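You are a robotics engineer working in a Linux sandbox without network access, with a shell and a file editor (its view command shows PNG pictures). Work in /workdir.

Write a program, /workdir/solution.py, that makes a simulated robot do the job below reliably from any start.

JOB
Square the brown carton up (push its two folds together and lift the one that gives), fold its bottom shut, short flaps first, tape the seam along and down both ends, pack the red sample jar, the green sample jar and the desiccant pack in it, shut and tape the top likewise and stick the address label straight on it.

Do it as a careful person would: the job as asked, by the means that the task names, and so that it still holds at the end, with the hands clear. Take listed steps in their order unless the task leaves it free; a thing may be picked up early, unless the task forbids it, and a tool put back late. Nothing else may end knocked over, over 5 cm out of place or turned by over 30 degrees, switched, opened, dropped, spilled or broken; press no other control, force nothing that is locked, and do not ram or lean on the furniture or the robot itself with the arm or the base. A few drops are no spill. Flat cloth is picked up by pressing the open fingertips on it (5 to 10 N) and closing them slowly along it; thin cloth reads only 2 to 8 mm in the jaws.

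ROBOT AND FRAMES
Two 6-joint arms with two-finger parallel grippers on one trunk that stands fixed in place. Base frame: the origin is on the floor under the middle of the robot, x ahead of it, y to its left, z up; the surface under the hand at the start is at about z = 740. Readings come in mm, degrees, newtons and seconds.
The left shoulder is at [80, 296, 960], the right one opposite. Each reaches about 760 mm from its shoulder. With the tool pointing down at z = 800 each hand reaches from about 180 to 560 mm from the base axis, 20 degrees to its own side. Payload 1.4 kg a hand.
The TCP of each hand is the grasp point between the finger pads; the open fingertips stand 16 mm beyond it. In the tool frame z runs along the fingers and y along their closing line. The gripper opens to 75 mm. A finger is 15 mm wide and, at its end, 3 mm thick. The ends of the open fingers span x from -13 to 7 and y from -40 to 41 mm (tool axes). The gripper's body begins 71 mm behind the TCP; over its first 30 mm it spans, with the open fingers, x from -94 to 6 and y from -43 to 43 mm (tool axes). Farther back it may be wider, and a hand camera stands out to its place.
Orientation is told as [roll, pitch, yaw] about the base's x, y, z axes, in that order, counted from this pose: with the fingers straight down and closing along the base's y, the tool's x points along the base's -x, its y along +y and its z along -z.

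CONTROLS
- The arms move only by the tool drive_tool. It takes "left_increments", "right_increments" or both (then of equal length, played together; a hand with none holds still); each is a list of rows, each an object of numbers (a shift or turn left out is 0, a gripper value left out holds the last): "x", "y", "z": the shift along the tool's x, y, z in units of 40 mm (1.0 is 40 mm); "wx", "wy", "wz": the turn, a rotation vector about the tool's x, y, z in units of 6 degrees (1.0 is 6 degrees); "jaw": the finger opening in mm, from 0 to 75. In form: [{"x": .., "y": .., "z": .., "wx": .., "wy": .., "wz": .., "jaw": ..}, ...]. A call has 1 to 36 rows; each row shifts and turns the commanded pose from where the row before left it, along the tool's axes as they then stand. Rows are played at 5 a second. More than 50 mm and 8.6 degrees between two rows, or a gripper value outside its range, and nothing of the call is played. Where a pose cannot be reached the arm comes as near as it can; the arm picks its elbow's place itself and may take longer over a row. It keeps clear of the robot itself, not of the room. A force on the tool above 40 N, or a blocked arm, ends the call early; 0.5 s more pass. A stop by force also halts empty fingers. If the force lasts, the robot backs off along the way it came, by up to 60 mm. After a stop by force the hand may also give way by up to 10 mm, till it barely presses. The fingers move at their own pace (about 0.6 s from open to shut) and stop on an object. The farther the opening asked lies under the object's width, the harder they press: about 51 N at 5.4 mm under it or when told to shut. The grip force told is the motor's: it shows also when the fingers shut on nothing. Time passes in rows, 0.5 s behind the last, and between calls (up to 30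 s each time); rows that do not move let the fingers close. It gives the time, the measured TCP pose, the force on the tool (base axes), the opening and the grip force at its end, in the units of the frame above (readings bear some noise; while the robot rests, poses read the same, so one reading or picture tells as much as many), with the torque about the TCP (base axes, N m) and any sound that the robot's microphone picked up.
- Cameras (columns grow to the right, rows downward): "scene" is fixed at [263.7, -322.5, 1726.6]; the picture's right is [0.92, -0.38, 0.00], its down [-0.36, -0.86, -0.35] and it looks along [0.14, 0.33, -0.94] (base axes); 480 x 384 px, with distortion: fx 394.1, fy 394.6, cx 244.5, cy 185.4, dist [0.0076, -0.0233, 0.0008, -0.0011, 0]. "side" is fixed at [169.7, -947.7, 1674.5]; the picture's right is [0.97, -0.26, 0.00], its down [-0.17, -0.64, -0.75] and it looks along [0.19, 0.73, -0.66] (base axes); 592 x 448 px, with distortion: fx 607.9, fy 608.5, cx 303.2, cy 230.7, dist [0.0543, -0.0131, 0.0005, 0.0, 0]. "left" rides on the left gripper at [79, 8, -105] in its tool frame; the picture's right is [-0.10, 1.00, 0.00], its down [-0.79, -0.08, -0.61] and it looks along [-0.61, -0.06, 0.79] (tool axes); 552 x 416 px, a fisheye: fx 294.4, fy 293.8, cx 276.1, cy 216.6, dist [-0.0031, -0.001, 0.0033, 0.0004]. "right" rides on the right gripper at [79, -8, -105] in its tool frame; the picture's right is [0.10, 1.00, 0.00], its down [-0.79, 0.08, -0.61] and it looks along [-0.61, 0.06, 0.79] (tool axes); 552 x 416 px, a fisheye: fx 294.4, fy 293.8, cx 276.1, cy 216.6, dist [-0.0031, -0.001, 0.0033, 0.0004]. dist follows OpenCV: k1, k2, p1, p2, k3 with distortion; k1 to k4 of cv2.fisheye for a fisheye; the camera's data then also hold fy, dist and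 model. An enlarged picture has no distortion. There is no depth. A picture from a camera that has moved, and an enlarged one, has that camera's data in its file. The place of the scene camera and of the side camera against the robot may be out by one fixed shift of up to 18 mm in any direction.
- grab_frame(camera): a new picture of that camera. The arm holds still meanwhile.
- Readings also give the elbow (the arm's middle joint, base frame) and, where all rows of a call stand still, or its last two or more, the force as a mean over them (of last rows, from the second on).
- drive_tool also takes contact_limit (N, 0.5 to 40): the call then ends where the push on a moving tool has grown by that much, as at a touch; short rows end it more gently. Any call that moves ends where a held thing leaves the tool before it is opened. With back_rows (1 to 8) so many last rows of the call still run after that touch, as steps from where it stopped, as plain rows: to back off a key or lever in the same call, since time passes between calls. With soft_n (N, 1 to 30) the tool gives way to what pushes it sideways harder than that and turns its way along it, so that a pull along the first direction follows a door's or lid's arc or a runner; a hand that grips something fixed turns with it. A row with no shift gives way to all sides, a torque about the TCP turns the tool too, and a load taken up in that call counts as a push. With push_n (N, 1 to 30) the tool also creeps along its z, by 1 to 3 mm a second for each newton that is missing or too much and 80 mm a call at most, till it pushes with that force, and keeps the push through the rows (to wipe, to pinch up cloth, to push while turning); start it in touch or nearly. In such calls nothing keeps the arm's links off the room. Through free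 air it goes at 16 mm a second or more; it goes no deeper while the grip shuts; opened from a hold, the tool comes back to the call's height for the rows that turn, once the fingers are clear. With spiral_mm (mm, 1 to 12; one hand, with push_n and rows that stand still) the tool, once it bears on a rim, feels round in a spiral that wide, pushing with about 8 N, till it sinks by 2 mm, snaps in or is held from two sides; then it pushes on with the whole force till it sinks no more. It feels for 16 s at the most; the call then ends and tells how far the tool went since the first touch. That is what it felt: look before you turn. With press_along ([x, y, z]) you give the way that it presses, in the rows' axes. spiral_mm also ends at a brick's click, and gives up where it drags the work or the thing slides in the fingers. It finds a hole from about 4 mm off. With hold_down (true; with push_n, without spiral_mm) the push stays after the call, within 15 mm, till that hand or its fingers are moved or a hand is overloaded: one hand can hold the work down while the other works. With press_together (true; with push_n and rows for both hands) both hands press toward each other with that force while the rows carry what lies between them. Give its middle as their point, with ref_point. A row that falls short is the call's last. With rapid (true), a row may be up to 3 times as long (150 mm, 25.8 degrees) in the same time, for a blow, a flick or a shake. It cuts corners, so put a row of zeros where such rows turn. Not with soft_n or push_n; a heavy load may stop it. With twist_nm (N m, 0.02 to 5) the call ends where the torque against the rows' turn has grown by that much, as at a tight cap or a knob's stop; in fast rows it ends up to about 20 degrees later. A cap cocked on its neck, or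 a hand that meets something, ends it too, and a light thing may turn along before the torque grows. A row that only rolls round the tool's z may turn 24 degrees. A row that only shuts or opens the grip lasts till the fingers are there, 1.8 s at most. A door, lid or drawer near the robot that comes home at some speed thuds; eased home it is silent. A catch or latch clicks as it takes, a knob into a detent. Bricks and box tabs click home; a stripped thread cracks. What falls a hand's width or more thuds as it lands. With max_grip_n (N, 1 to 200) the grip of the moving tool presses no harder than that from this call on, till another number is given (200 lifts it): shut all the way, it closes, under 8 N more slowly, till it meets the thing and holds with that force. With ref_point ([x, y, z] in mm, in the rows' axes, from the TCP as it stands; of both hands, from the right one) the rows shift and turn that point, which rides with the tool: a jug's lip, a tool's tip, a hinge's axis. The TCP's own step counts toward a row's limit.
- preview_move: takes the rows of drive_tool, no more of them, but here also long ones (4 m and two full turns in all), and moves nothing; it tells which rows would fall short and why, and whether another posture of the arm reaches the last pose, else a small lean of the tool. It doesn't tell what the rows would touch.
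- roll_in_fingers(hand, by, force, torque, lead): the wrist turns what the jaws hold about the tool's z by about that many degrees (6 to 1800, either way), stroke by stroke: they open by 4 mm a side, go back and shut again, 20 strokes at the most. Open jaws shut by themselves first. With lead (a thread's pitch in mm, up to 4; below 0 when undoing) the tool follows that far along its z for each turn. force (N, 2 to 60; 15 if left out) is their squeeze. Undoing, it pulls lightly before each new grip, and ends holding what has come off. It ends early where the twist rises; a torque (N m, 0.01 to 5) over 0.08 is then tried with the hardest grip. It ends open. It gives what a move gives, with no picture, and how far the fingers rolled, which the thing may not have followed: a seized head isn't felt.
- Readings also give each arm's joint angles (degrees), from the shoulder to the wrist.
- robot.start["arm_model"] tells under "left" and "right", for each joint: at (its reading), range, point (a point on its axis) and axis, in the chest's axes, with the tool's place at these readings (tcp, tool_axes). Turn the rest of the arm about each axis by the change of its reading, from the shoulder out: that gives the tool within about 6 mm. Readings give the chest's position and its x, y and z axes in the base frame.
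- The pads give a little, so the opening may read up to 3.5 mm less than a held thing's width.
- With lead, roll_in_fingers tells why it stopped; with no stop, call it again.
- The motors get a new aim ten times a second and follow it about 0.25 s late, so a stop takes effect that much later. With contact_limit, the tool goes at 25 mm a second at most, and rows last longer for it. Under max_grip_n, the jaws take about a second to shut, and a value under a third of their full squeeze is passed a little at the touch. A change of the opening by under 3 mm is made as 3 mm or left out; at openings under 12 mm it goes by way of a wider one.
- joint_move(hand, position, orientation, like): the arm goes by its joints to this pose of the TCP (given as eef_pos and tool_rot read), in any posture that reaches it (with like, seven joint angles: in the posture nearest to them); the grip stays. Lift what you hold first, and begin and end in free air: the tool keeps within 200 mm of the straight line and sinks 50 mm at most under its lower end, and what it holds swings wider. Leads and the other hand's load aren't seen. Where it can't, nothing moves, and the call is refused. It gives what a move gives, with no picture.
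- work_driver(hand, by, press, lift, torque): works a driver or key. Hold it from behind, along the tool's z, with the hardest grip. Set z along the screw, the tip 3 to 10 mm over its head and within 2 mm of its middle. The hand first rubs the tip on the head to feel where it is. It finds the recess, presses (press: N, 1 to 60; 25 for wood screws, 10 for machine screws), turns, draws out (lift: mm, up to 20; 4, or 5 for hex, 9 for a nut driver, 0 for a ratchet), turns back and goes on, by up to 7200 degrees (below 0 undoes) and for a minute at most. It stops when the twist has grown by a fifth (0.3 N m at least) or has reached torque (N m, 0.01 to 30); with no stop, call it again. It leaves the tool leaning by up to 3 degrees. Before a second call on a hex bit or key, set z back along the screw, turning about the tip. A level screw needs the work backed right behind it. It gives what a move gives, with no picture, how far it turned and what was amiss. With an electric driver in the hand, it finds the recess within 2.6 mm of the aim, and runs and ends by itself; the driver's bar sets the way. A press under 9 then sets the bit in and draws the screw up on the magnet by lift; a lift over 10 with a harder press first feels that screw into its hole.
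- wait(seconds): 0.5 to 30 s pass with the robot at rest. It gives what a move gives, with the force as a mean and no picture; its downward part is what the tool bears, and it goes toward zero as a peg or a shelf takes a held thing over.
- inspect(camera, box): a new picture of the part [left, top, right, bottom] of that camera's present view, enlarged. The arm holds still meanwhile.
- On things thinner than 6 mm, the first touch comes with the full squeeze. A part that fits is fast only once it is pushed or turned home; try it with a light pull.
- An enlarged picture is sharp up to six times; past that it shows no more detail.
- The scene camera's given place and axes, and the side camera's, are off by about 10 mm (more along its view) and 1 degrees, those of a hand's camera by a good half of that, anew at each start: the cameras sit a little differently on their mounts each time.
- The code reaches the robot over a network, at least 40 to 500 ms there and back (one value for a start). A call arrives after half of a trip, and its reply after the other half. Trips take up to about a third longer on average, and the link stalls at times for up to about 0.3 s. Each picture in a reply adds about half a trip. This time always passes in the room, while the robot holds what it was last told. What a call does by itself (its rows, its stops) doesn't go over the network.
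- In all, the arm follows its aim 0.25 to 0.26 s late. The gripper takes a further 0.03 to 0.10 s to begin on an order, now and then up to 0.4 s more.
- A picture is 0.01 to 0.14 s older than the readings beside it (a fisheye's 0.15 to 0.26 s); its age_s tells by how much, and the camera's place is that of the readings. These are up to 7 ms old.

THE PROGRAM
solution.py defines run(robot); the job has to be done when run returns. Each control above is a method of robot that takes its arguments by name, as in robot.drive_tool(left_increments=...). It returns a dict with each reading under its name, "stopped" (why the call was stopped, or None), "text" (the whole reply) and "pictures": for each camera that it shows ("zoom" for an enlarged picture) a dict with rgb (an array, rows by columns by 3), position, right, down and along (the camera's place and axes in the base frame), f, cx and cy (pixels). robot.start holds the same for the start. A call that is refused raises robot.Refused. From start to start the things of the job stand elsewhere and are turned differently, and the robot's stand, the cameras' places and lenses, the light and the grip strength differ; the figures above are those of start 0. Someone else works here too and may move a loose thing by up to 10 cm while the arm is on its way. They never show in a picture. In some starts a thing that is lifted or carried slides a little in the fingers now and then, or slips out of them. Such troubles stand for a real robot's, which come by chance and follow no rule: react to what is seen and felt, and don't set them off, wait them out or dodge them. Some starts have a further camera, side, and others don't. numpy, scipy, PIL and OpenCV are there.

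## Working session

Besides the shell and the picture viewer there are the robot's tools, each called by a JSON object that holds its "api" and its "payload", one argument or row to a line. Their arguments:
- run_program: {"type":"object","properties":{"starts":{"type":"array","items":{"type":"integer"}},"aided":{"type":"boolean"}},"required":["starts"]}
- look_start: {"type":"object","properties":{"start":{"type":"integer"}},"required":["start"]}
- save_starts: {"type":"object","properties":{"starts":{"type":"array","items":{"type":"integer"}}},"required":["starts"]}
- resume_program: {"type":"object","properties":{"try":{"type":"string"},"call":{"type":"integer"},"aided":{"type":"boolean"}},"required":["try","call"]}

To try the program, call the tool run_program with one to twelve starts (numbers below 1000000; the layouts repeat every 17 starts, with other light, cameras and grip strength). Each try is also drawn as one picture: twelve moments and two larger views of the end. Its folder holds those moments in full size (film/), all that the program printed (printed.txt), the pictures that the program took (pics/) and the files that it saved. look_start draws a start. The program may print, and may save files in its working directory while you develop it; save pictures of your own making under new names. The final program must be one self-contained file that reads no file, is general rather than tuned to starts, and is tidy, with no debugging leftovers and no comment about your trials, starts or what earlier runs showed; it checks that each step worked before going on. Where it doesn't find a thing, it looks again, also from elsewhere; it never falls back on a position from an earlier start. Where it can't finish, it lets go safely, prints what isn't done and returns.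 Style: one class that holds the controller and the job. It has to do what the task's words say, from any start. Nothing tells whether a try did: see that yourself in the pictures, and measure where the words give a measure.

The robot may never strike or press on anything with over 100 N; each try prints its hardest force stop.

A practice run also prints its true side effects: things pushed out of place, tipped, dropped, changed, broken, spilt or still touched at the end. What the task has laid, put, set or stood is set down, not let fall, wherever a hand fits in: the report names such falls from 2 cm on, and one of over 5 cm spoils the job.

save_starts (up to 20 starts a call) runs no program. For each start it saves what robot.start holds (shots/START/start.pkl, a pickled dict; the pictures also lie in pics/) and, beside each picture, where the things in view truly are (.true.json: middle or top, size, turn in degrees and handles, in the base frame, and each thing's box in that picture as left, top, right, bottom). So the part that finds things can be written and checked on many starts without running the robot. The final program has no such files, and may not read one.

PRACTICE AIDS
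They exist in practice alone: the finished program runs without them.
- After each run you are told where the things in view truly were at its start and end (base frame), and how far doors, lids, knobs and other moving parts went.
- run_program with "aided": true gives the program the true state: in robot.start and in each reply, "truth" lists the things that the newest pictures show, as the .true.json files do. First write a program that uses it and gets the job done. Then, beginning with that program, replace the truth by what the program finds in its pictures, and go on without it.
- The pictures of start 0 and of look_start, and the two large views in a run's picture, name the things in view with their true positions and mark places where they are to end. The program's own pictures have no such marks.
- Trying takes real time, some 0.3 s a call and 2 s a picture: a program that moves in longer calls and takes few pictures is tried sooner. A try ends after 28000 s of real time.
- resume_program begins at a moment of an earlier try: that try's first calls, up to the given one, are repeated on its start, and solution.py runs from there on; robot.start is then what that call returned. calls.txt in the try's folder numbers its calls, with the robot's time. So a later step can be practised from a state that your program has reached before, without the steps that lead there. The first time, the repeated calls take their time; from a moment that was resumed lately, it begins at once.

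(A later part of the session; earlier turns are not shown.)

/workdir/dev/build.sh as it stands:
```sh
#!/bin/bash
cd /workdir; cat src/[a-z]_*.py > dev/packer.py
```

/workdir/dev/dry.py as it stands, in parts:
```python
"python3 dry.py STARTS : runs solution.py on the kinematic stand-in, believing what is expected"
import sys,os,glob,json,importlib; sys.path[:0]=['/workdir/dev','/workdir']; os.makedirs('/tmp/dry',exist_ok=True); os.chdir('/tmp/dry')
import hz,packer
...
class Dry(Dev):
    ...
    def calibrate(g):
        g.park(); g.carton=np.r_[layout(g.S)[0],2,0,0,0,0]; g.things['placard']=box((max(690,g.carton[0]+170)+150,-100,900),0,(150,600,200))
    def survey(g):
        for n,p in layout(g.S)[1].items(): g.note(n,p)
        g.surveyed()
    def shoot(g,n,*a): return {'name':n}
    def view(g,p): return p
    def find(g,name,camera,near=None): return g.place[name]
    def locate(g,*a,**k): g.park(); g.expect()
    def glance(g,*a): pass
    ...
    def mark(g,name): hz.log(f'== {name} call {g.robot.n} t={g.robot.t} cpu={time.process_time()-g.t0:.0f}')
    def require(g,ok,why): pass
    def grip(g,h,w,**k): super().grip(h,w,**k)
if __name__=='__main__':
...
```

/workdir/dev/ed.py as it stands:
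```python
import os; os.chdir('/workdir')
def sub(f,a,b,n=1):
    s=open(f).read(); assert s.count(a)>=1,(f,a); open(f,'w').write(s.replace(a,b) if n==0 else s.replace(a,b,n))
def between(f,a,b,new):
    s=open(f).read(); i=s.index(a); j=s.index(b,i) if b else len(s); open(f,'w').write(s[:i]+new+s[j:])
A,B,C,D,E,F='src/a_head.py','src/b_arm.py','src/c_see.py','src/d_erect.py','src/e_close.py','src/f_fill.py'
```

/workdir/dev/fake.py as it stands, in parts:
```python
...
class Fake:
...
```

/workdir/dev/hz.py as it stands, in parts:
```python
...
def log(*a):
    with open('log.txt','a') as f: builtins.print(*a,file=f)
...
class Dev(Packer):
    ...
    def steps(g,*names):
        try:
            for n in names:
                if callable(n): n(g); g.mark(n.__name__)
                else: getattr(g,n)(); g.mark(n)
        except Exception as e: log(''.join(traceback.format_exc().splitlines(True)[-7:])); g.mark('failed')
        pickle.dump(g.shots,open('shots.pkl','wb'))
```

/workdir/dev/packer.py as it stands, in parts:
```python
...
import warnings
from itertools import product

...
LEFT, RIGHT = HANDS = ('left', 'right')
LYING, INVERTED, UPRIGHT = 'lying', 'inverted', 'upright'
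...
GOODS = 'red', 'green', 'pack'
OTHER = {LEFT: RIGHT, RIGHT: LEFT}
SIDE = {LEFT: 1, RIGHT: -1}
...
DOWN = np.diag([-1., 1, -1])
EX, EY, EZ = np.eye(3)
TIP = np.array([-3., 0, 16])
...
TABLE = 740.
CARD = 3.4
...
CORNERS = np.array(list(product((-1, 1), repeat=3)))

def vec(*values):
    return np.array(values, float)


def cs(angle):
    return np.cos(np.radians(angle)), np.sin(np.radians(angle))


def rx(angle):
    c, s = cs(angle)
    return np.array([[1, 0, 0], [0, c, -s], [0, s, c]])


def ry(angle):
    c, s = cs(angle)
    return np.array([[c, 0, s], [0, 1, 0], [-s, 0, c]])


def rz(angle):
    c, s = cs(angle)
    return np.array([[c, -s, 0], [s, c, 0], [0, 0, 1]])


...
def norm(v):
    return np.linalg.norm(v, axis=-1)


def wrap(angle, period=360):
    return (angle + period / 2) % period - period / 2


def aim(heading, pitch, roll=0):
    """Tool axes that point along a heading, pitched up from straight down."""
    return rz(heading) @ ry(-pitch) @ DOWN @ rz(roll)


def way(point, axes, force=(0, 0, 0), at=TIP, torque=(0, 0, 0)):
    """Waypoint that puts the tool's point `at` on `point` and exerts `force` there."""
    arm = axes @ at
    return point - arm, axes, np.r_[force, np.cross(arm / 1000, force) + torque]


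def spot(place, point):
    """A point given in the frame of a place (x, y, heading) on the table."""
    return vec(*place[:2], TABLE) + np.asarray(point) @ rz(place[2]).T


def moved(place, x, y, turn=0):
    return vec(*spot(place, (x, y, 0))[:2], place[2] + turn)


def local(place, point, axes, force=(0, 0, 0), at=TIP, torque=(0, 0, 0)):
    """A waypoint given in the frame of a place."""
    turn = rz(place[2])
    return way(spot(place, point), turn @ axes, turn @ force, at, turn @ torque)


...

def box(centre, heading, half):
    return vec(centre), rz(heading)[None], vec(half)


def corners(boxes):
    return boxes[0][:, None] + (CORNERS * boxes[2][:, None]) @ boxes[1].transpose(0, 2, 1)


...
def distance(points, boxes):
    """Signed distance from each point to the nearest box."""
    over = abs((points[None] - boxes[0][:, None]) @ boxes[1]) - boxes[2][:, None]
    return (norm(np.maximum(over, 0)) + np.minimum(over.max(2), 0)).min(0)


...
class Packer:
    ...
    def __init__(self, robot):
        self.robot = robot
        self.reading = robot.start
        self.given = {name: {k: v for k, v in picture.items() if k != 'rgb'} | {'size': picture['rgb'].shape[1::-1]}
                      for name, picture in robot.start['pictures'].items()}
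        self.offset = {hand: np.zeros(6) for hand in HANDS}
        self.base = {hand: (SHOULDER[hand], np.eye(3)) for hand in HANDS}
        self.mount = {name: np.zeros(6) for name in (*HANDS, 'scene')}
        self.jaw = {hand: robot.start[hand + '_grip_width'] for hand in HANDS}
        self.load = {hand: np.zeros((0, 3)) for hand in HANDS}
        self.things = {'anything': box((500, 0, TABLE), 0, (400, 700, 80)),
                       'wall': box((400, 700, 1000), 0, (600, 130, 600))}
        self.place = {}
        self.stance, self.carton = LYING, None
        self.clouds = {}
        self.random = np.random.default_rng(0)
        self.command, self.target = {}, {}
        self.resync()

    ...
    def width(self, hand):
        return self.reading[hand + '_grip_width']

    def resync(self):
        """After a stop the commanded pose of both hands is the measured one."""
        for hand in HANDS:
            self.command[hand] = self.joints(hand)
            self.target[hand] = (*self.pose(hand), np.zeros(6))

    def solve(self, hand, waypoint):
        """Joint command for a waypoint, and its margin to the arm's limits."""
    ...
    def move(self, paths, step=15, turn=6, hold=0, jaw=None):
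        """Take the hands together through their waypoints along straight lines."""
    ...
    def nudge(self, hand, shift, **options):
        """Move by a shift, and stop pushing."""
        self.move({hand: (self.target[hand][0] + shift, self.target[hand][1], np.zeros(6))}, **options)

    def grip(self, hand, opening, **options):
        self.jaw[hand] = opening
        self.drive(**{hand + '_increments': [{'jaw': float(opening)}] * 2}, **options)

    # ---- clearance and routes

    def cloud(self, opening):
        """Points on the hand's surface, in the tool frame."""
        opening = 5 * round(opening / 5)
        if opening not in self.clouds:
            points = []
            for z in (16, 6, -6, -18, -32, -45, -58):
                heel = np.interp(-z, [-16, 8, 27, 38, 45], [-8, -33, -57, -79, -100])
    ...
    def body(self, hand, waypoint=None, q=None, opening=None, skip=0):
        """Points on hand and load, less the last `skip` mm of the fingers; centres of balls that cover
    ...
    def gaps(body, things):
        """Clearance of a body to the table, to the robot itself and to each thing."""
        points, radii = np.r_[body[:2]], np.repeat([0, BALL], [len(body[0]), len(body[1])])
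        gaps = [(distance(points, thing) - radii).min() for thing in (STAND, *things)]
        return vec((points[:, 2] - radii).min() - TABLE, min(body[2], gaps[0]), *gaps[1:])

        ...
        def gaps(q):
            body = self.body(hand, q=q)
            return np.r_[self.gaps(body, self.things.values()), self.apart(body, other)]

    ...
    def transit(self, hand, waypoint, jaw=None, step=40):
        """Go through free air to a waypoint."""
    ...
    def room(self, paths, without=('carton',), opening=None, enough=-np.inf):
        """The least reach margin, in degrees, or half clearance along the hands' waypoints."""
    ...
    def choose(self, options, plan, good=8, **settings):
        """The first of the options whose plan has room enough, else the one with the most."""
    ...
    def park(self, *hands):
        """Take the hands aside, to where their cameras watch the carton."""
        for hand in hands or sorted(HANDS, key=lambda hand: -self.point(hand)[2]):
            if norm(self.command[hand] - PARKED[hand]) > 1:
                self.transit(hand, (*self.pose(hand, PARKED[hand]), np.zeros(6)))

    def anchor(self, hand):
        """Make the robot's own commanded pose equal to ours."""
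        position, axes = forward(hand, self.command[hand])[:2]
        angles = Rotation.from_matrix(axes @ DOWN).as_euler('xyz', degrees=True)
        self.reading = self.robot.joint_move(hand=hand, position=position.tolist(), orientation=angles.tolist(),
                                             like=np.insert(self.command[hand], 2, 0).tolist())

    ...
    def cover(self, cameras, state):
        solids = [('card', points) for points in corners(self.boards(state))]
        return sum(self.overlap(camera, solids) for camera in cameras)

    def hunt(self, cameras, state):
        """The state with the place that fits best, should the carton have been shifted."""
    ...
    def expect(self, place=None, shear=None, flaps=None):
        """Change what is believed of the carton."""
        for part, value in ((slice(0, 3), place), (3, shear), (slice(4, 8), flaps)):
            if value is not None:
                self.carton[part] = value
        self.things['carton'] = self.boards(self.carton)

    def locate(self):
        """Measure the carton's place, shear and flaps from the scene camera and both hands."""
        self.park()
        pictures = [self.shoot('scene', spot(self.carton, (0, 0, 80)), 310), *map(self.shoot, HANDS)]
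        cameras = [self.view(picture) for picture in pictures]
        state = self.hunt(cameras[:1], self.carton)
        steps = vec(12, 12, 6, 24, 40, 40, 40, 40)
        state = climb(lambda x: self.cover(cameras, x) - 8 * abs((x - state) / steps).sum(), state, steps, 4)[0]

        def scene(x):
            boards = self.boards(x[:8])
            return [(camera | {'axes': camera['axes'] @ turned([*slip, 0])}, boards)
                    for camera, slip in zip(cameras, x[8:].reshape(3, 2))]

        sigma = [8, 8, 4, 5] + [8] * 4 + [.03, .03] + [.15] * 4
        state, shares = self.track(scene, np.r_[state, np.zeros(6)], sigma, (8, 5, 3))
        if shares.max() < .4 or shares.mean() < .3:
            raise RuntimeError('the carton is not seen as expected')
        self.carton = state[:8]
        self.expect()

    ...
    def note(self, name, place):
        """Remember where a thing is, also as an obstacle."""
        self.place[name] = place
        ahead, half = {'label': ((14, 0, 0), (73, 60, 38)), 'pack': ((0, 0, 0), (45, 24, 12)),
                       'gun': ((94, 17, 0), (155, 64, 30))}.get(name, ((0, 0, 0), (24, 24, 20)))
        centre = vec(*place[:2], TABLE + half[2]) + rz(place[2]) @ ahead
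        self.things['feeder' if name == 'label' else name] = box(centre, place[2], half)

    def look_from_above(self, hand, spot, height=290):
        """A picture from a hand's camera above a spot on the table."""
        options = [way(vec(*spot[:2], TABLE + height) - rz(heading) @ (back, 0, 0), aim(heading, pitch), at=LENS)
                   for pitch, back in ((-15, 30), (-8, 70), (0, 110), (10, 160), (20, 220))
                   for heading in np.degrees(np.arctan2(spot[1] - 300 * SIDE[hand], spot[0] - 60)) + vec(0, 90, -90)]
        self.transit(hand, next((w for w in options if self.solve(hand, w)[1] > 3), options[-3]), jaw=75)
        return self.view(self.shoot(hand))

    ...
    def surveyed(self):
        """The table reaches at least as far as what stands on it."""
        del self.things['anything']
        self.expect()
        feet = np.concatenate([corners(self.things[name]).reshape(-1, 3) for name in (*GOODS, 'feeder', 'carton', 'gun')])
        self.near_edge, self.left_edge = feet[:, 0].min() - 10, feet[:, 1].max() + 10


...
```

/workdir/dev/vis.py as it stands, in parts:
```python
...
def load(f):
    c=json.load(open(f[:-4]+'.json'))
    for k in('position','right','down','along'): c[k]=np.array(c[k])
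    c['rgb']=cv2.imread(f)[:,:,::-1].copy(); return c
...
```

View /tmp/m.png

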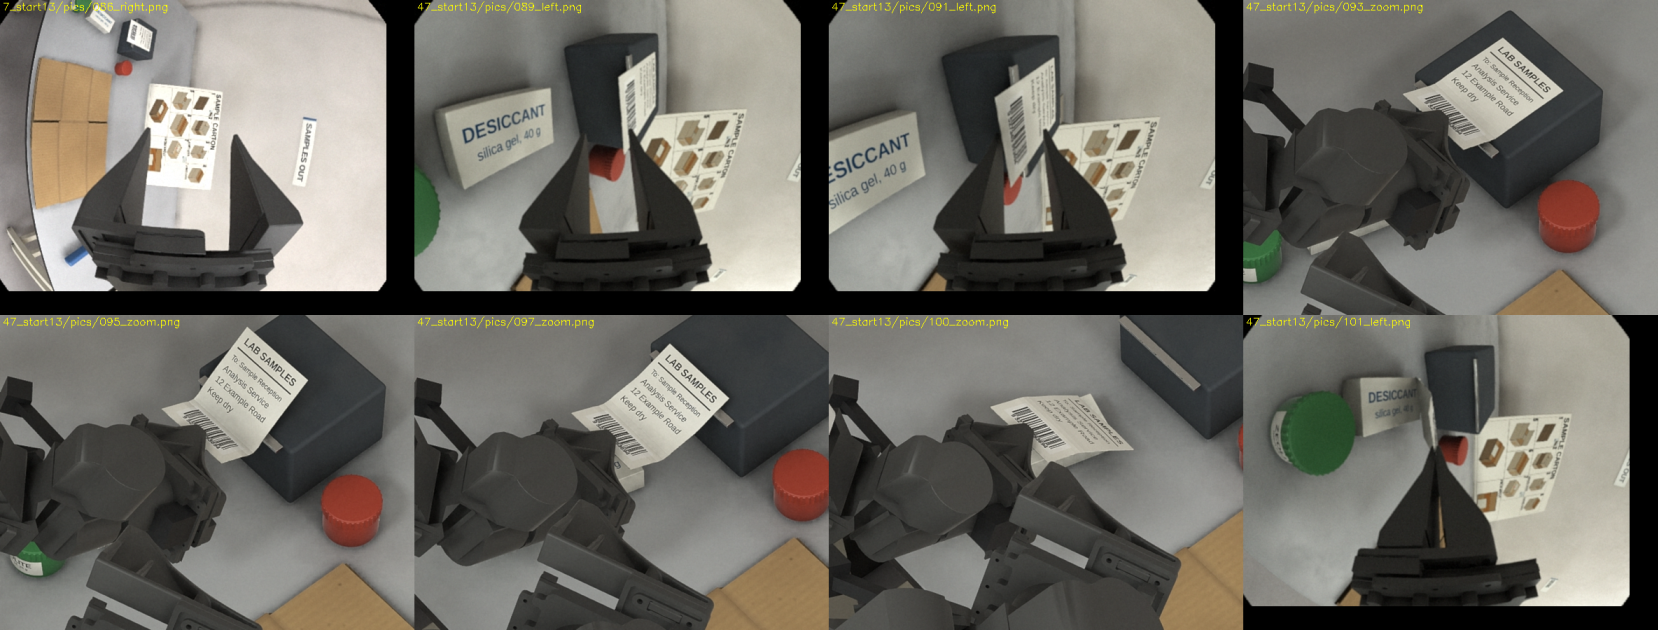

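```bash
cd /workdir
cat > src/d_erect.py <<'E'

    # ---- erecting the carton

    def folds(self, wall, angle, force, lift=0, out=0, floor=(4, 0)):
        """Both hands on the flat carton's folds, the right one swung up about the lower wall's edge."""
        c, s = cs(angle)
        lean = ry(-25) @ rx(-35) if angle < 40 else ry(-30) @ rx(-52)
        return {LEFT: local(wall, (-15, 118 + out, floor[0] + lift * (out > 0)), lean @ DOWN, (0, -force, -3 * (force > 0))),
                RIGHT: local(wall, (-15, -115 - (163 - min(angle, 5)) * c - 5 * s - out, floor[1] + lift + 150 * s),
                             rx(angle / 3) @ DOWN, (0, force, -.3 * force * s))}

    def squaring(self, wall, angle, force=0, weight=0, out=0, lift=0):
        """The left hand as a stop, and the right one's open fingers astride the tube's upper edge."""
        c, s = cs(angle)
        point = (-15, -115 - 126 * c - CARD * s - out, CARD + 126 * s - CARD * c + lift)
        return {LEFT: self.folds(wall, 0, force, lift, out)[LEFT],
                RIGHT: local(wall, point, rx(30) @ DOWN, (0, force, -weight), (-3, -37.5, 16), (-.066 * weight, 0, 0))}

    @staticmethod
    def locking(wall, angle, force=0, off=4):
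        """The left hand on the lying tube's left flap."""
        c, s = cs(angle)
        return local(wall, (-47 - 62 * c - off * s, 115 - 62 * s + off * c, 42),
                     aim(angle * 2 / 3 - 80, 60, 65 + angle * 2 / 9), (force * s, -force * c, 0))

    def raising(self, tube, shear, grasp, share, up=18, pitch=80, back=0):
        """The left hand on the lying tube's upper flap, some share of the way to standing it on end."""
        (c, s), tilt = cs(shear), ry(90 * share)
        point = tilt @ (-108, grasp[0] - 80 * c, 80 * s + CARD / 2) + EZ * (vec(84, 131) @ cs(90 * share) + up)
        place = tube[:3] + (vec(*self.home, 0) - tube[:3]) * share
        return local(place, point, tilt @ aim(grasp[1], pitch, 90), at=(0, 0, back))

    def plan_opening(self, flat):
        wall = moved(flat, 0, 80)
        start, hold = self.folds(wall, 0, 0, out=18), self.squaring(wall, 89, 2, 15)
        return both(start, self.folds(wall, 0, 18, 18), self.folds(wall, 70, 3), self.squaring(wall, 59, out=25),
                    hold | {LEFT: self.locking(wall, 0, off=25)}, hold | {LEFT: self.locking(wall, 85, 5.5)})

    def clearance(self, boxes, names):
        """Least distance of the named things from some boxes."""
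        return min(min(distance(corners(a).reshape(-1, 3), b).min() for a, b in permutations((boxes, self.things[name])))
                   for name in names if name in self.things)

    def sweep(self, start, end, margin=0):
        """The ground that the flat carton covers on its way."""
        return joined(box(spot(place, (0, 0, 0)), place[2], (131 + margin, 197 + margin, 30))
                      for place in np.linspace(start, end, 6))

    def choose_home(self):
        """The spot on which the standing carton is worked."""
        def cost(shift):
            middle = vec(*(HOME + shift), TABLE)[None]
            return norm(shift) - 3 * min(175, *(distance(middle, self.things[name])[0] for name in ('feeder', 'gun')))

        self.home = HOME + min(map(np.array, product((0, -10), range(-40, 41, 10))), key=cost)

    def choose_flat(self):
        """The place at which the flat carton is opened."""
        now = self.carton[:3]
        places = [vec(*place) for place in product((450, 465, 435), range(-290, -90, 15), (0, -10, 10))]
        places.sort(key=lambda place: norm((place - now) * (.3, .3, 1)) + norm((place - (450, -200, 0)) * (1, .5, 3)))
        places = [now] * bool((abs(now - (450, -195, 0)) < (35, 100, 12)).all()) + places
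        return self.choose([place for place in places if self.clearance(self.sweep(place, place), FIXED) > 12],
                           self.plan_opening, good=6, without=('carton', *GOODS), opening=0)

    def make_room(self, flat=None):
        """Put aside the goods that stand where the carton or the hands have to go."""
        zone = [box((*self.home, TABLE), heading, (160, 70, 30)) for heading in range(0, 180, 45)]
        if flat is not None:
            zone += [self.sweep(self.carton[:3], flat), box(spot(flat, (-50, 215, 0)), flat[2], (85, 65, 30))]
        for name in GOODS:
            if name in self.things and self.clearance(joined(zone), [name]) < 8:
                self.put_aside(name, joined(zone))

    def drag(self, goal):
        """Slide the flat carton some way toward a place, under two pressing fingertips."""
        now = self.carton[:3].copy()
        change = (goal - now) / max(1, abs(goal[2] - now[2]) / 45)
        least = min(8, self.clearance(self.sweep(now, now), FIXED) - 2)
        ends = [now + change * part for part in ((1, 1, 1), (1, 1, .5), (1, 1, 0), (1, 0, 0), (0, 1, 0), (0, 0, 1))]
        end = next((end for end in ends if self.clearance(self.sweep(now, end), FIXED) > least), ends[0])
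        line = rz(-(now[2] + end[2]) / 2)

        def tip(hand, posture, share, z=9, force=0, pull=0):
            point = line @ (-25, 105 * SIDE[hand], z)
            here, there = (spot(now + (end - now) * f, point) for f in (share, share + .01))
            return way(here, aim(*posture), pull * (there - here) / (norm(there - here) + .05) - force * EZ)

        postures = [(heading, pitch) for pitch in (10, 25, 40, 55) for heading in (0, -25, -50, 25)]
        postures = {hand: self.choose(postures, lambda p: {hand: [tip(hand, p, f, z, 6) for f in (0, 1) for z in (9, 50)]},
                                      opening=0) for hand in HANDS}

        def tips(*arguments):
            return {hand: tip(hand, postures[hand], *arguments) for hand in HANDS}

        self.approach(tips(0, 50), 0)
        self.move(both(tips(0, 10), tips(0, 9, 6), *(tips(f, 9, 6, 3.6) for f in np.linspace(0, 1, 6))), step=10, hold=2)
        self.expect(end)
        self.move(both(tips(1, 9), tips(1, 60)))

    def open_tube(self):
        """Push the two folds together and lift the right one."""
        wall = moved(self.carton, 0, 80)
        self.approach(self.folds(wall, 0, 0, 40, 18), 0)
        self.move(self.folds(wall, 0, 0, out=18, floor=(-3, -6)), step=6, hold=1)
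        floor = [self.point(hand)[2] - TABLE for hand in HANDS]

        def push(angle, force, lift=0, out=0):
            return self.folds(wall, angle, force, lift, out, floor)

        self.move(push(0, 3, 2), step=6)
        self.move(push(0, 16, 6), step=10)
        self.move(push(0, 18, 18), step=4)
        self.rival = self.stance, self.carton.copy()
        self.expect(moved(wall, 0, -41), 59)
        self.move(both(push(15, 15), push(30, 8)), step=12, hold=1)
        if max(self.miss(hand) for hand in HANDS) > 22:
            self.move(both(push(25, 2), push(5, 0, out=10)), step=12)
            raise RuntimeError('the folds did not give')
        self.move(both(push(50, 4), push(70, 3), push(55, 0), push(50, 0, 10, 15), push(50, 0, 70, 35)), step=12)

    def lock_tube(self):
        """Press the tube square and fold in a short bottom flap, which keeps it so."""
        shear = self.carton[3]
        wall = moved(self.carton, 0, 80 * cs(shear)[0])
        self.approach(self.squaring(wall, shear, out=25, lift=50), {LEFT: 0, RIGHT: 75})
        self.move(self.squaring(wall, shear, out=20))
        self.move(both(*(self.squaring(wall, max(angle, shear), force, weight)
                         for angle, force, weight in ((shear + 3, 2, 0), (75, 3, 1), (88, 3, 3), (89, 2, 15)))), step=8)
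        self.expect(moved(wall, 0, -1), 89)
        self.move({LEFT: [self.folds(wall, 0, 0, lift, out)[LEFT] for lift, out in ((12, 15), (70, 40))]})
        self.transit(LEFT, self.locking(wall, 0, off=25))
        self.move({LEFT: [self.locking(wall, angle, min(5.5, 2 + angle / 5)) for angle in range(0, 86, 5)]}, step=8, hold=2)
        self.expect(moved(wall, 0, -12), 81, (0, 39, 0, 0))
        self.move({LEFT: [self.locking(wall, 60), self.locking(wall, 40), self.locking(wall, 0, off=25)]}, step=20)
        self.move({RIGHT: [self.squaring(wall, 87)[RIGHT], self.squaring(wall, 84, out=30, lift=70)[RIGHT]]}, step=12)

    def square_up(self):
        for _ in range(9):
            self.locate()
            shear, flap = self.carton[[3, 5]]
            if shear > 72 and flap > 15:
                return
            if shear > 35:
                self.lock_tube()
                continue
            flat = self.choose_flat()
            self.make_room(flat)
            if norm(flat - self.carton[:3]) > 0:
                self.drag(flat)
            else:
                self.open_tube()
        raise RuntimeError('the carton does not stay square')

    def stand_up(self):
        """Take the tube by its upper flap and stand it on end, bottom up."""
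        if self.stance != LYING:
            return
        tube = self.carton.copy()

        def path(grasp):
            at = partial(self.raising, tube, tube[3], grasp)
            return [at(0, 8, 62, 70), at(0, 5, 68), *map(at, np.linspace(.05, 1, 11)), at(1, -3), at(1, 10, back=65)]

        grasps = [(along, heading) for heading in (-45, -55, -35, -65) for along in (50, 75, 25)]
        path = path(self.choose(grasps, lambda grasp: {LEFT: path(grasp)}))
        self.approach({LEFT: path[0]}, 60)
        self.move({LEFT: path[1]})
        self.pinch_card(LEFT)
        self.rival, self.stance = (LYING, tube), INVERTED
        self.expect((*self.home, 90), 180 - tube[3], tube[[6, 5, 4, 7]])
        self.move({LEFT: path[2:-2]}, turn=5)
        self.move({LEFT: path[-2]}, step=6)
        self.grip(LEFT, 45)
        self.move({LEFT: path[-1]})
        self.locate()
        require(self.stance == INVERTED, 'the carton does not stand')
E
cat > src/f_fill.py <<'E'

    # ---- the goods

    def taking(self, name, place, grasp, up=0):
        """A hand on one of the goods, turned and pitched as the grasp says."""
        hand, turn, pitch = grasp
        heading = turn + (wrap(place[2], 180) if name == 'pack' else 0)
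        return way(spot(place, (0, 0, (21 if name == 'pack' else 31) + up)), aim(heading, pitch), at=(-4, 0, 2))

    def look_for(self, name):
        """Find a thing again, from above where it was and then from further off."""
        hand, last = RIGHT if name == 'gun' else LEFT, self.place[name]
        middle = spot(last, (100 * (name == 'gun'), 0, 0))
        for shift, height in (((0, 0, 0), 290), ((0, 0, 0), 380), ((-60, -60, 0), 330), ((-60, 80, 0), 330)):
            place = self.find(name, self.look_from_above(hand, middle + shift, height), last)
            if place is not None:
                return self.note(name, place)
        self.park(hand)
        place = self.find(name, self.view(self.shoot('scene')))
        require(place is not None, f'the {name} is lost')
        self.note(name, place)

    def take(self, name, pitches, fits):
        """Pick up one of the goods by a grasp for which the waypoints fits(grasp) have room, too."""
        self.look_for(name)
        place = self.place[name]
        turns = (0, -180, 180) if name == 'pack' else (0, -30, -60, 30, -90, 60, 90)
        grasp = self.choose([(hand, turn, pitch) for hand in HANDS for pitch in pitches for turn in turns],
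                            lambda g: {g[0]: [self.taking(name, place, g, up) for up in (0, 70)] + fits(g)},
                            without=(name,), opening=70)
        hand = grasp[0]
        self.park(OTHER[hand])
        self.transit(hand, self.taking(name, place, grasp, 70), jaw=75)
        seen = self.find(name, self.view(self.shoot(hand)), place)
        if seen is not None and norm((seen - place)[:2]) > 12:
            self.note(name, seen)
            raise RuntimeError(f'the {name} has been moved')
        self.move({hand: self.taking(name, place, grasp)}, step=10, hold=1)
        self.grip(hand, 0, max_grip_n=30)
        require(36 < self.width(hand) < 56, f'the {name} is not in the fingers')
        del self.things[name]
        self.load[hand] = CORNERS * (45 if name == 'pack' else 25, 25, 20) + (0, 0, 10)
        self.move({hand: self.taking(name, place, grasp, 70)})
        return grasp

    def release(self, hand, opening=66):
        self.grip(hand, opening, max_grip_n=200)
        self.load[hand] = np.zeros((0, 3))

    def put_aside(self, name, zone):
        """Move one of the goods to the nearest free spot beside a zone."""
        now, others = self.place[name], [other for other in self.things if other != name]
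        spots = [vec(x, y, 0) for x in np.arange(max(self.near_edge + 50, 300), 580, 20)
                 for y in np.arange(0, self.place['label'][1] + 200, 20)]
        spots = [place for place in spots if distance(spot(place, [(0, 0, 0)]), zone) > 65
                 and self.clearance(box(spot(place, (0, 0, 0)), 0, (45, 25, 30)), others) > 45]
        require(spots, f'there is no free spot for the {name}')
        goal = min(spots, key=lambda place: norm((place - now)[:2]) + .5 * abs(place[0] - 400))
        grasp = self.take(name, (10, 25, 40), lambda g: [self.taking(name, goal, g, up) for up in (0, 70)])
        hand = grasp[0]
        self.transit(hand, self.taking(name, goal, grasp, 70), step=25)
        self.move({hand: self.taking(name, goal, grasp)}, step=10, hold=1)
        self.release(hand, 70)
        self.note(name, goal)
        self.move({hand: self.taking(name, goal, grasp, 70)})
        self.park(hand)
E
cat > /tmp/e.py <<'E'
import sys; sys.path.insert(0,'/workdir/dev')
from ed import *
sub(A,"from itertools import product","from functools import partial\nfrom itertools import permutations, product")
sub(A,"OTHER = {","FIXED = 'feeder', 'gun', 'placard'\nHOME = np.array([455., -130])\nOTHER = {")
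sub(A,"def vec(*values):","def require(condition, otherwise):\n    if not condition:\n        raise RuntimeError(otherwise)\n\n\ndef vec(*values):")
sub(A,"def box(centre",'''def both(*moments):
    """Each hand's path from a series of moments, which give each hand a waypoint."""
    return {hand: [moment[hand] for moment in moments] for hand in moments[0]}


def box(centre''')
sub(A,"def corners(boxes):","def joined(sets):\n    return tuple(map(np.concatenate, zip(*sets)))\n\n\ndef corners(boxes):")
sub(B,"self.stance, self.carton = LYING, None","self.stance, self.carton, self.rival = LYING, None, None")
sub(B,"    def resync(self):",'''    def miss(self, hand):
        """How far the fingertips are from their waypoint."""
        return norm(self.point(hand) - self.target[hand][0] - self.target[hand][1] @ TIP)

    def resync(self):''')
sub(B,"    # ---- clearance and routes",'''    def pinch_card(self, hand):
        self.grip(hand, 0)
        require(1.5 < self.width(hand) < 8, 'the flap is not in the fingers')

    # ---- clearance and routes''')
sub(B,"    def anchor(self",'''    def approach(self, waypoints, jaw):
        """Bring the hands up to the carton, and make sure that it is still in its place."""
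        for hand, waypoint in waypoints.items():
            self.transit(hand, waypoint, jaw[hand] if isinstance(jaw, dict) else jaw)
        self.glance(*waypoints)

    def anchor(self''')
sub(C,"""        state = self.hunt(cameras[:1], self.carton)
""","""        guesses = []
        for self.stance, state in filter(None, (self.rival, (self.stance, self.carton))):
            state = self.hunt(cameras[:1], state)
            guesses.append((self.cover(cameras, state), self.stance, state))
        _, self.stance, state = max(guesses, key=lambda guess: guess[0])
""")
sub(C,"""        self.carton = state[:8]
""","""        self.carton, self.rival = state[:8], None
""")
sub(C,"""        self.near_edge, self.left_edge = feet[:, 0].min() - 10, feet[:, 1].max() + 10
""","""        self.near_edge = feet[:, 0].min() - 10
        self.choose_home()
""")
sub('dev/dry.py',"    def require(g,ok,why): pass\n","    def miss(g,h): return 0\n    def width(g,h): return g.fakew\n    def pinch_card(g,h): g.grip(h,0)\n    def take(g,n,*a): g.fakew=48; r=super().take(n,*a); hz.log(' take',n,r); return r\n    def drag(g,p): hz.log(' drag',g.carton[:3],p); super().drag(p)\n")
sub('dev/dry.py',"g.park(); g.expect()","g.park(); g.rival=None; g.expect()")
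E
python3 /tmp/e.py; bash dev/build.sh
cat > solution.py <<'E'
import sys; sys.path.insert(0,'/workdir/dev')
from hz import *
def run(robot):
    g=Dev(robot)
    g.steps('calibrate','survey','square_up','stand_up')
E
python3 dev/dry.py 0,13,12
```

```text
-- start 0
== calibrate call 2 t=7 cpu=0
== survey call 2 t=7 cpu=0
 drag [ 412. -150.    0.] [ 450. -155.   10.]
    ~~~~~~~~~~~~~~^^
  File "/workdir/dev/packer.py", line 1038, in open_tube
    self.move(both(push(50, 4), push(70, 3), push(55, 0), push(50, 0, 10, 15), push(50, 0, 70, 35)), step=12)
    ~~~~~~~~~^^^^^^^^^^^^^^^^^^^^^^^^^^^^^^^^^^^^^^^^^^^^^^^^^^^^^^^^^^^^^^^^^^^^^^^^^^^^^^^^^^^^^^^^^^^^^^^^
  File "/workdir/dev/packer.py", line 373, in move
    raise RuntimeError(f'the {hand} hand cannot reach {b[0].round()}')
RuntimeError: the right hand cannot reach [ 464. -335.  934.]

== failed call 15 t=45 cpu=1
-- start 13
== calibrate call 2 t=7 cpu=0
== survey call 2 t=7 cpu=0
                            ~~~~~~~~~~~~~~~~~~~~^^^^^^^^^^^^^^^^^^^^^^^^^^^^^^
  File "/workdir/dev/packer.py", line 890, in look_from_above
    self.transit(hand, next((w for w in options if self.solve(hand, w)[1] > 3), options[-3]), jaw=75)
    ~~~~~~~~~~~~^^^^^^^^^^^^^^^^^^^^^^^^^^^^^^^^^^^^^^^^^^^^^^^^^^^^^^^^^^^^^^^^^^^^^^^^^^^^^^^^^^^^^
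  File "/workdir/dev/packer.py", line 479, in transit
    raise RuntimeError(f'the {hand} hand cannot reach {waypoint[0].round()}')
RuntimeError: the left hand cannot reach [536.  -9. 958.]

== failed call 2 t=7 cpu=0
-- start 12
== calibrate call 2 t=8 cpu=0
== survey call 2 t=8 cpu=0
    return self.choose([place for place in places if self.clearance(self.sweep(place, place), FIXED) > 12],
           ~~~~~~~~~~~^^^^^^^^^^^^^^^^^^^^^^^^^^^^^^^^^^^^^^^^^^^^^^^^^^^^^^^^^^^^^^^^^^^^^^^^^^^^^^^^^^^^^
                       self.plan_opening, good=6, without=('carton', *GOODS), opening=0)
                       ^^^^^^^^^^^^^^^^^^^^^^^^^^^^^^^^^^^^^^^^^^^^^^^^^^^^^^^^^^^^^^^^^
  File "/workdir/dev/packer.py", line 515, in choose
    raise RuntimeError('no posture fits')
RuntimeError: no posture fits

== failed call 2 t=8 cpu=0
```

```bash
cd /workdir; cat > dev/lab.py <<'E'
import sys; sys.path.insert(0,'/workdir/dev')
from dry import *
import hz; hz.log=print
def mk(s=0):
    Dry.S=s; Dry.t0=0; g=Dry(Fake(pickle.load(open(f'/workdir/shots/{s}/start.pkl','rb')))); g.calibrate(); g.survey(); return g
def mg(g,h,W): return ' '.join(f'{g.solve(h,w)[1]:3.0f}' for w in W)
def lim(g,h,w):
    q,m=g.solve(h,w); return f'{m:.0f}:{q.round().astype(int)}'
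E
cat > /tmp/t.py <<'E'
import sys; sys.path.insert(0,'/workdir/dev')
from lab import *
g=mk()
for x in(410,435,460):
  for y in(-120,-180,-240,-300):
    P=g.plan_opening(vec(x,y,0)); print(x,y,'L',mg(g,LEFT,P[LEFT]),' R',mg(g,RIGHT,P[RIGHT]+[g.folds(vec(x,y+80,0),50,0,70,35)[RIGHT],g.squaring(vec(x,y+80,0),84,out=30,lift=70)[RIGHT],g.squaring(vec(x,y+80,0),59,out=25,lift=50)[RIGHT]]))
P=g.plan_opening(vec(450,-200,0))
for h in HANDS: print(h,[lim(g,h,w) for w in P[h]])
E
python3 /tmp/t.py
```

```text
410 -120 L  42  43  41  42   8  30  R  53  49  30  33  37  37  15  19  23
410 -180 L  47  49  45  47  13  43  R  52  44  25  26  32  32  11  13  16
410 -240 L  55  58  45  54  21  46  R  49  38  19  19  25  25   6   6   9
410 -300 L  66  62  48  64  30  44  R  44  30  12  11  19  19  -2  -1   1
435 -120 L  49  50  44  48   8  30  R  49  45  27  30  33  33  13  16  20
435 -180 L  54  56  50  53  18  42  R  48  40  22  24  29  29   8  10  14
435 -240 L  61  62  50  60  25  49  R  45  34  16  16  23  23   2   3   6
435 -300 L  71  66  53  70  34  47  R  40  27   9   8  16  16  -7  -5  -3
460 -120 L  55  49  43  55   5  31  R  45  41  24  27  30  30   9  12  16
460 -180 L  60  55  49  59  20  42  R  44  37  19  20  25  25   4   6  10
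460 -240 L  68  60  55  67  29  52  R  40  31  13  13  19  19  -3  -1   2
460 -300 L  68  65  57  69  35  49  R  35  23   5   3  12  12 -21 -10  -8
left ['60:[ 27  41 115 -15  69  26]', '57:[ 34  41 111 -23  59  31]', '51:[ 25  48 119 -34  53  26]', '59:[ 26  40 116 -15  69  25]', '23:[ 33  31 152 -54  50 -94]', '46:[ 62  44 120 -42 125 -62]']
right ['44:[-16  48  88  44  90 -16]', '36:[-8 46 90 52 72 -9]', '19:[-8 36 78 69 64 -9]', '19:[-12  39  79  69  61 -13]', '25:[ 1 38 85 60 69 -1]', '25:[ 1 38 85 60 69 -1]']
```

```bash
cd /workdir; cat > /tmp/e.py <<'E'
import sys; sys.path.insert(0,'/workdir/dev')
from ed import *
sub(D,"rx(angle / 3) @ DOWN, (0, force","ry(-lift / 4 * (out > 0)) @ rx(angle / 3) @ DOWN, (0, force")
sub(D,"local(wall, point, rx(30) @ DOWN, (0, force, -weight), (-3, -37.5, 16), (-.066 * weight, 0, 0))}","local(wall, point, ry(-lift / 4) @ rx(30) @ DOWN, (0, force, -weight), (-3, -37.5, 16),\n                             (-.066 * weight, 0, 0))}")
E
python3 /tmp/e.py; bash dev/build.sh
cat > /tmp/t.py <<'E'
import sys; sys.path.insert(0,'/workdir/dev')
from lab import *
for s in range(17):
    g=mk(s); 
    try: f=g.choose_flat(); r=round(g.room(g.plan_opening(f),without=('carton',*GOODS),opening=0))
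    except Exception as e: f=r=None
    print(s,g.carton[:3].round(),'lab',g.place['label'].round(),'gun',g.place['gun'].round(),*[g.place[n][:2].round() for n in GOODS],'home',g.home,'flat',f,r)
g=mk(12)
for f in(vec(450,-200,0),vec(435,-230,0)):
  P=g.plan_opening(f); print(list(g.things))
  for h in HANDS:
    for w in P[h]: print(h,g.gaps(g.body(h,w,opening=0),g.things.values()).round())
E
python3 /tmp/t.py
```

```text
0 [ 412. -150.    0.] lab [527. 190.   0.] gun [ 347. -519.   10.] [300. 237.] [424. 189.] [430. 304.] home [ 455. -130.] flat [ 450. -155.   10.] 5
1 [ 519. -199.    1.] lab [571. 132.  11.] gun [ 454. -568.   10.] [323. -84.] [394. 214.] [395. 102.] home [ 455. -130.] flat [ 450. -215.    0.] 7
2 [ 523. -288.   17.] lab [703.  62. -33.] gun [ 508. -616.   25.] [569. 140.] [451.  72.] [564.   8.] home [ 455. -130.] flat [ 450. -200.    0.] 17
3 [ 416. -207.  -41.] lab [514. 126. -22.] gun [ 329. -522.    0.] [260.  90.] [371. 293.] [374.  79.] home [ 455. -130.] flat None None
4 [ 516. -171.   -4.] lab [614. 110.  14.] gun [ 451. -540.   10.] [494. 137.] [410.  79.] [395. 160.] home [ 455. -130.] flat [ 450. -185.    0.] 8
5 [ 462. -200.    0.] lab [577. 140.   0.] gun [ 397. -569.   10.] [456. 249.] [355.  51.] [314. 248.] home [ 455. -130.] flat [ 435. -200.    0.] 11
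6 [ 543. -190.   24.] lab [574. 134.   2.] gun [ 478. -559.   10.] [423.  61.] [309. 303.] [393. 156.] home [ 455. -130.] flat [ 435. -200.    0.] 11
7 [ 423. -255.    0.] lab [577.  40.   0.] gun [ 358. -624.   10.] [315.  -5.] [386. 106.] [485.  42.] home [ 445. -170.] flat [ 435. -230.    0.] 11
8 [ 398. -176.   17.] lab [598. 135.  28.] gun [ 333. -545.   10.] [476. 290.] [345. 167.] [444. 124.] home [ 455. -130.] flat [ 450. -170.    0.] 8
9 [ 496. -279.   -5.] lab [582.  83.  16.] gun [ 431. -648.   10.] [371. 117.] [448. 181.] [428.  -8.] home [ 445. -140.] flat [ 450. -215.    0.] 7
10 [ 347. -118.    2.] lab [459. 185.  -7.] gun [ 378. -419.    2.] [287. 152.] [457. 312.] [322. 253.] home [ 455. -130.] flat [ 465. -290.    0.] 3
11 [ 512. -200.    0.] lab [627. 140.   0.] gun [ 447. -569.   10.] [366.  53.] [372. 137.] [530. 259.] home [ 455. -130.] flat [ 450. -200.    0.] 14
12 [ 542. -165.   83.] lab [569.  68. -19.] gun [ 384. -557.   15.] [401. 271.] [405.  54.] [381. 156.] home [ 455. -140.] flat None None
13 [ 512. -300.    0.] lab [627.  40.   0.] gun [ 447. -669.   10.] [628. -69.] [409.  80.] [499.  64.] home [ 445. -150.] flat [ 450. -230.    0.] 15
14 [ 491. -115.   -3.] lab [673. 240.  -7.] gun [ 426. -484.   10.] [450. 153.] [495. 326.] [417. 257.] home [ 455. -130.] flat [ 465. -125.    0.] 7
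15 [ 460. -169.   34.] lab [538. 218.  -1.] gun [ 395. -538.   10.] [335. 162.] [440. 202.] [476. 100.] home [ 455. -130.] flat [ 450. -185.   10.] 6
16 [ 512. -250.    0.] lab [627.  90.   0.] gun [ 447. -619.   10.] [367.  44.] [420. 181.] [524. 170.] home [ 455. -130.] flat [ 450. -200.    0.] 17
['wall', 'placard', 'feeder', 'red', 'green', 'pack', 'gun', 'carton']
left [  0.  58. 237. 205.   1. 123.  -9.  19. 456.  33.]
left [  0.  58. 238. 205.   1. 141.  -8.  28. 439.  15.]
left [ -1.  58. 236. 202.  -5.  92.  -7.  11. 439.  15.]
left [  0.  58. 237. 205.   3. 116.  -8.  18. 463.  40.]
left [ 38.  58. 239. 293. 107.  65.  34.  20. 485.  54.]
left [ 39.  34. 246. 316. 134. 195.  53.  71. 341.  31.]
right [  0.  58. 833. 180. 367. 612. 391. 481.   1. 105.]
right [ 18.  58. 833. 180. 351. 596. 376. 466.  20.  98.]
right [140.  58. 831. 180. 323. 543. 328. 417. 154. 130.]
right [127.  58. 832. 180. 326. 542. 326. 416. 131. 118.]
right [147.  58. 776. 180. 252. 461. 252. 339. 196. 136.]
right [147.  58. 776. 180. 252. 461. 252. 339. 196. 136.]
['wall', 'placard', 'feeder', 'red', 'green', 'pack', 'gun', 'carton']
left [  0.  58. 239. 220.   5. 154. -10.  37. 431.   1.]
left [  0.  58. 239. 220.   7. 169.  -0.  52. 413.  -2.]
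left [ -1.  58. 238. 217.  -1. 117. -14.  19. 414.  -2.]
left [  0.  58. 238. 220.   7. 147. -15.  31. 438.   8.]
left [ 38.  47. 241. 308. 111.  97.  46.  20. 460.  50.]
left [ 39.  22. 246. 331. 162. 228.  67.  99. 316.  31.]
right [  0.  58. 835. 195. 400. 616. 421. 497. -12. 129.]
right [ 18.  58. 834. 195. 384. 615. 405. 495.   5. 125.]
right [140.  58. 833. 195. 354. 572. 356. 445. 139. 138.]
right [127.  58. 834. 195. 357. 572. 355. 444. 122. 127.]
right [147.  58. 806. 195. 284. 490. 278. 366. 179. 137.]
right [147.  58. 806. 195. 284. 490. 278. 366. 179. 137.]
```

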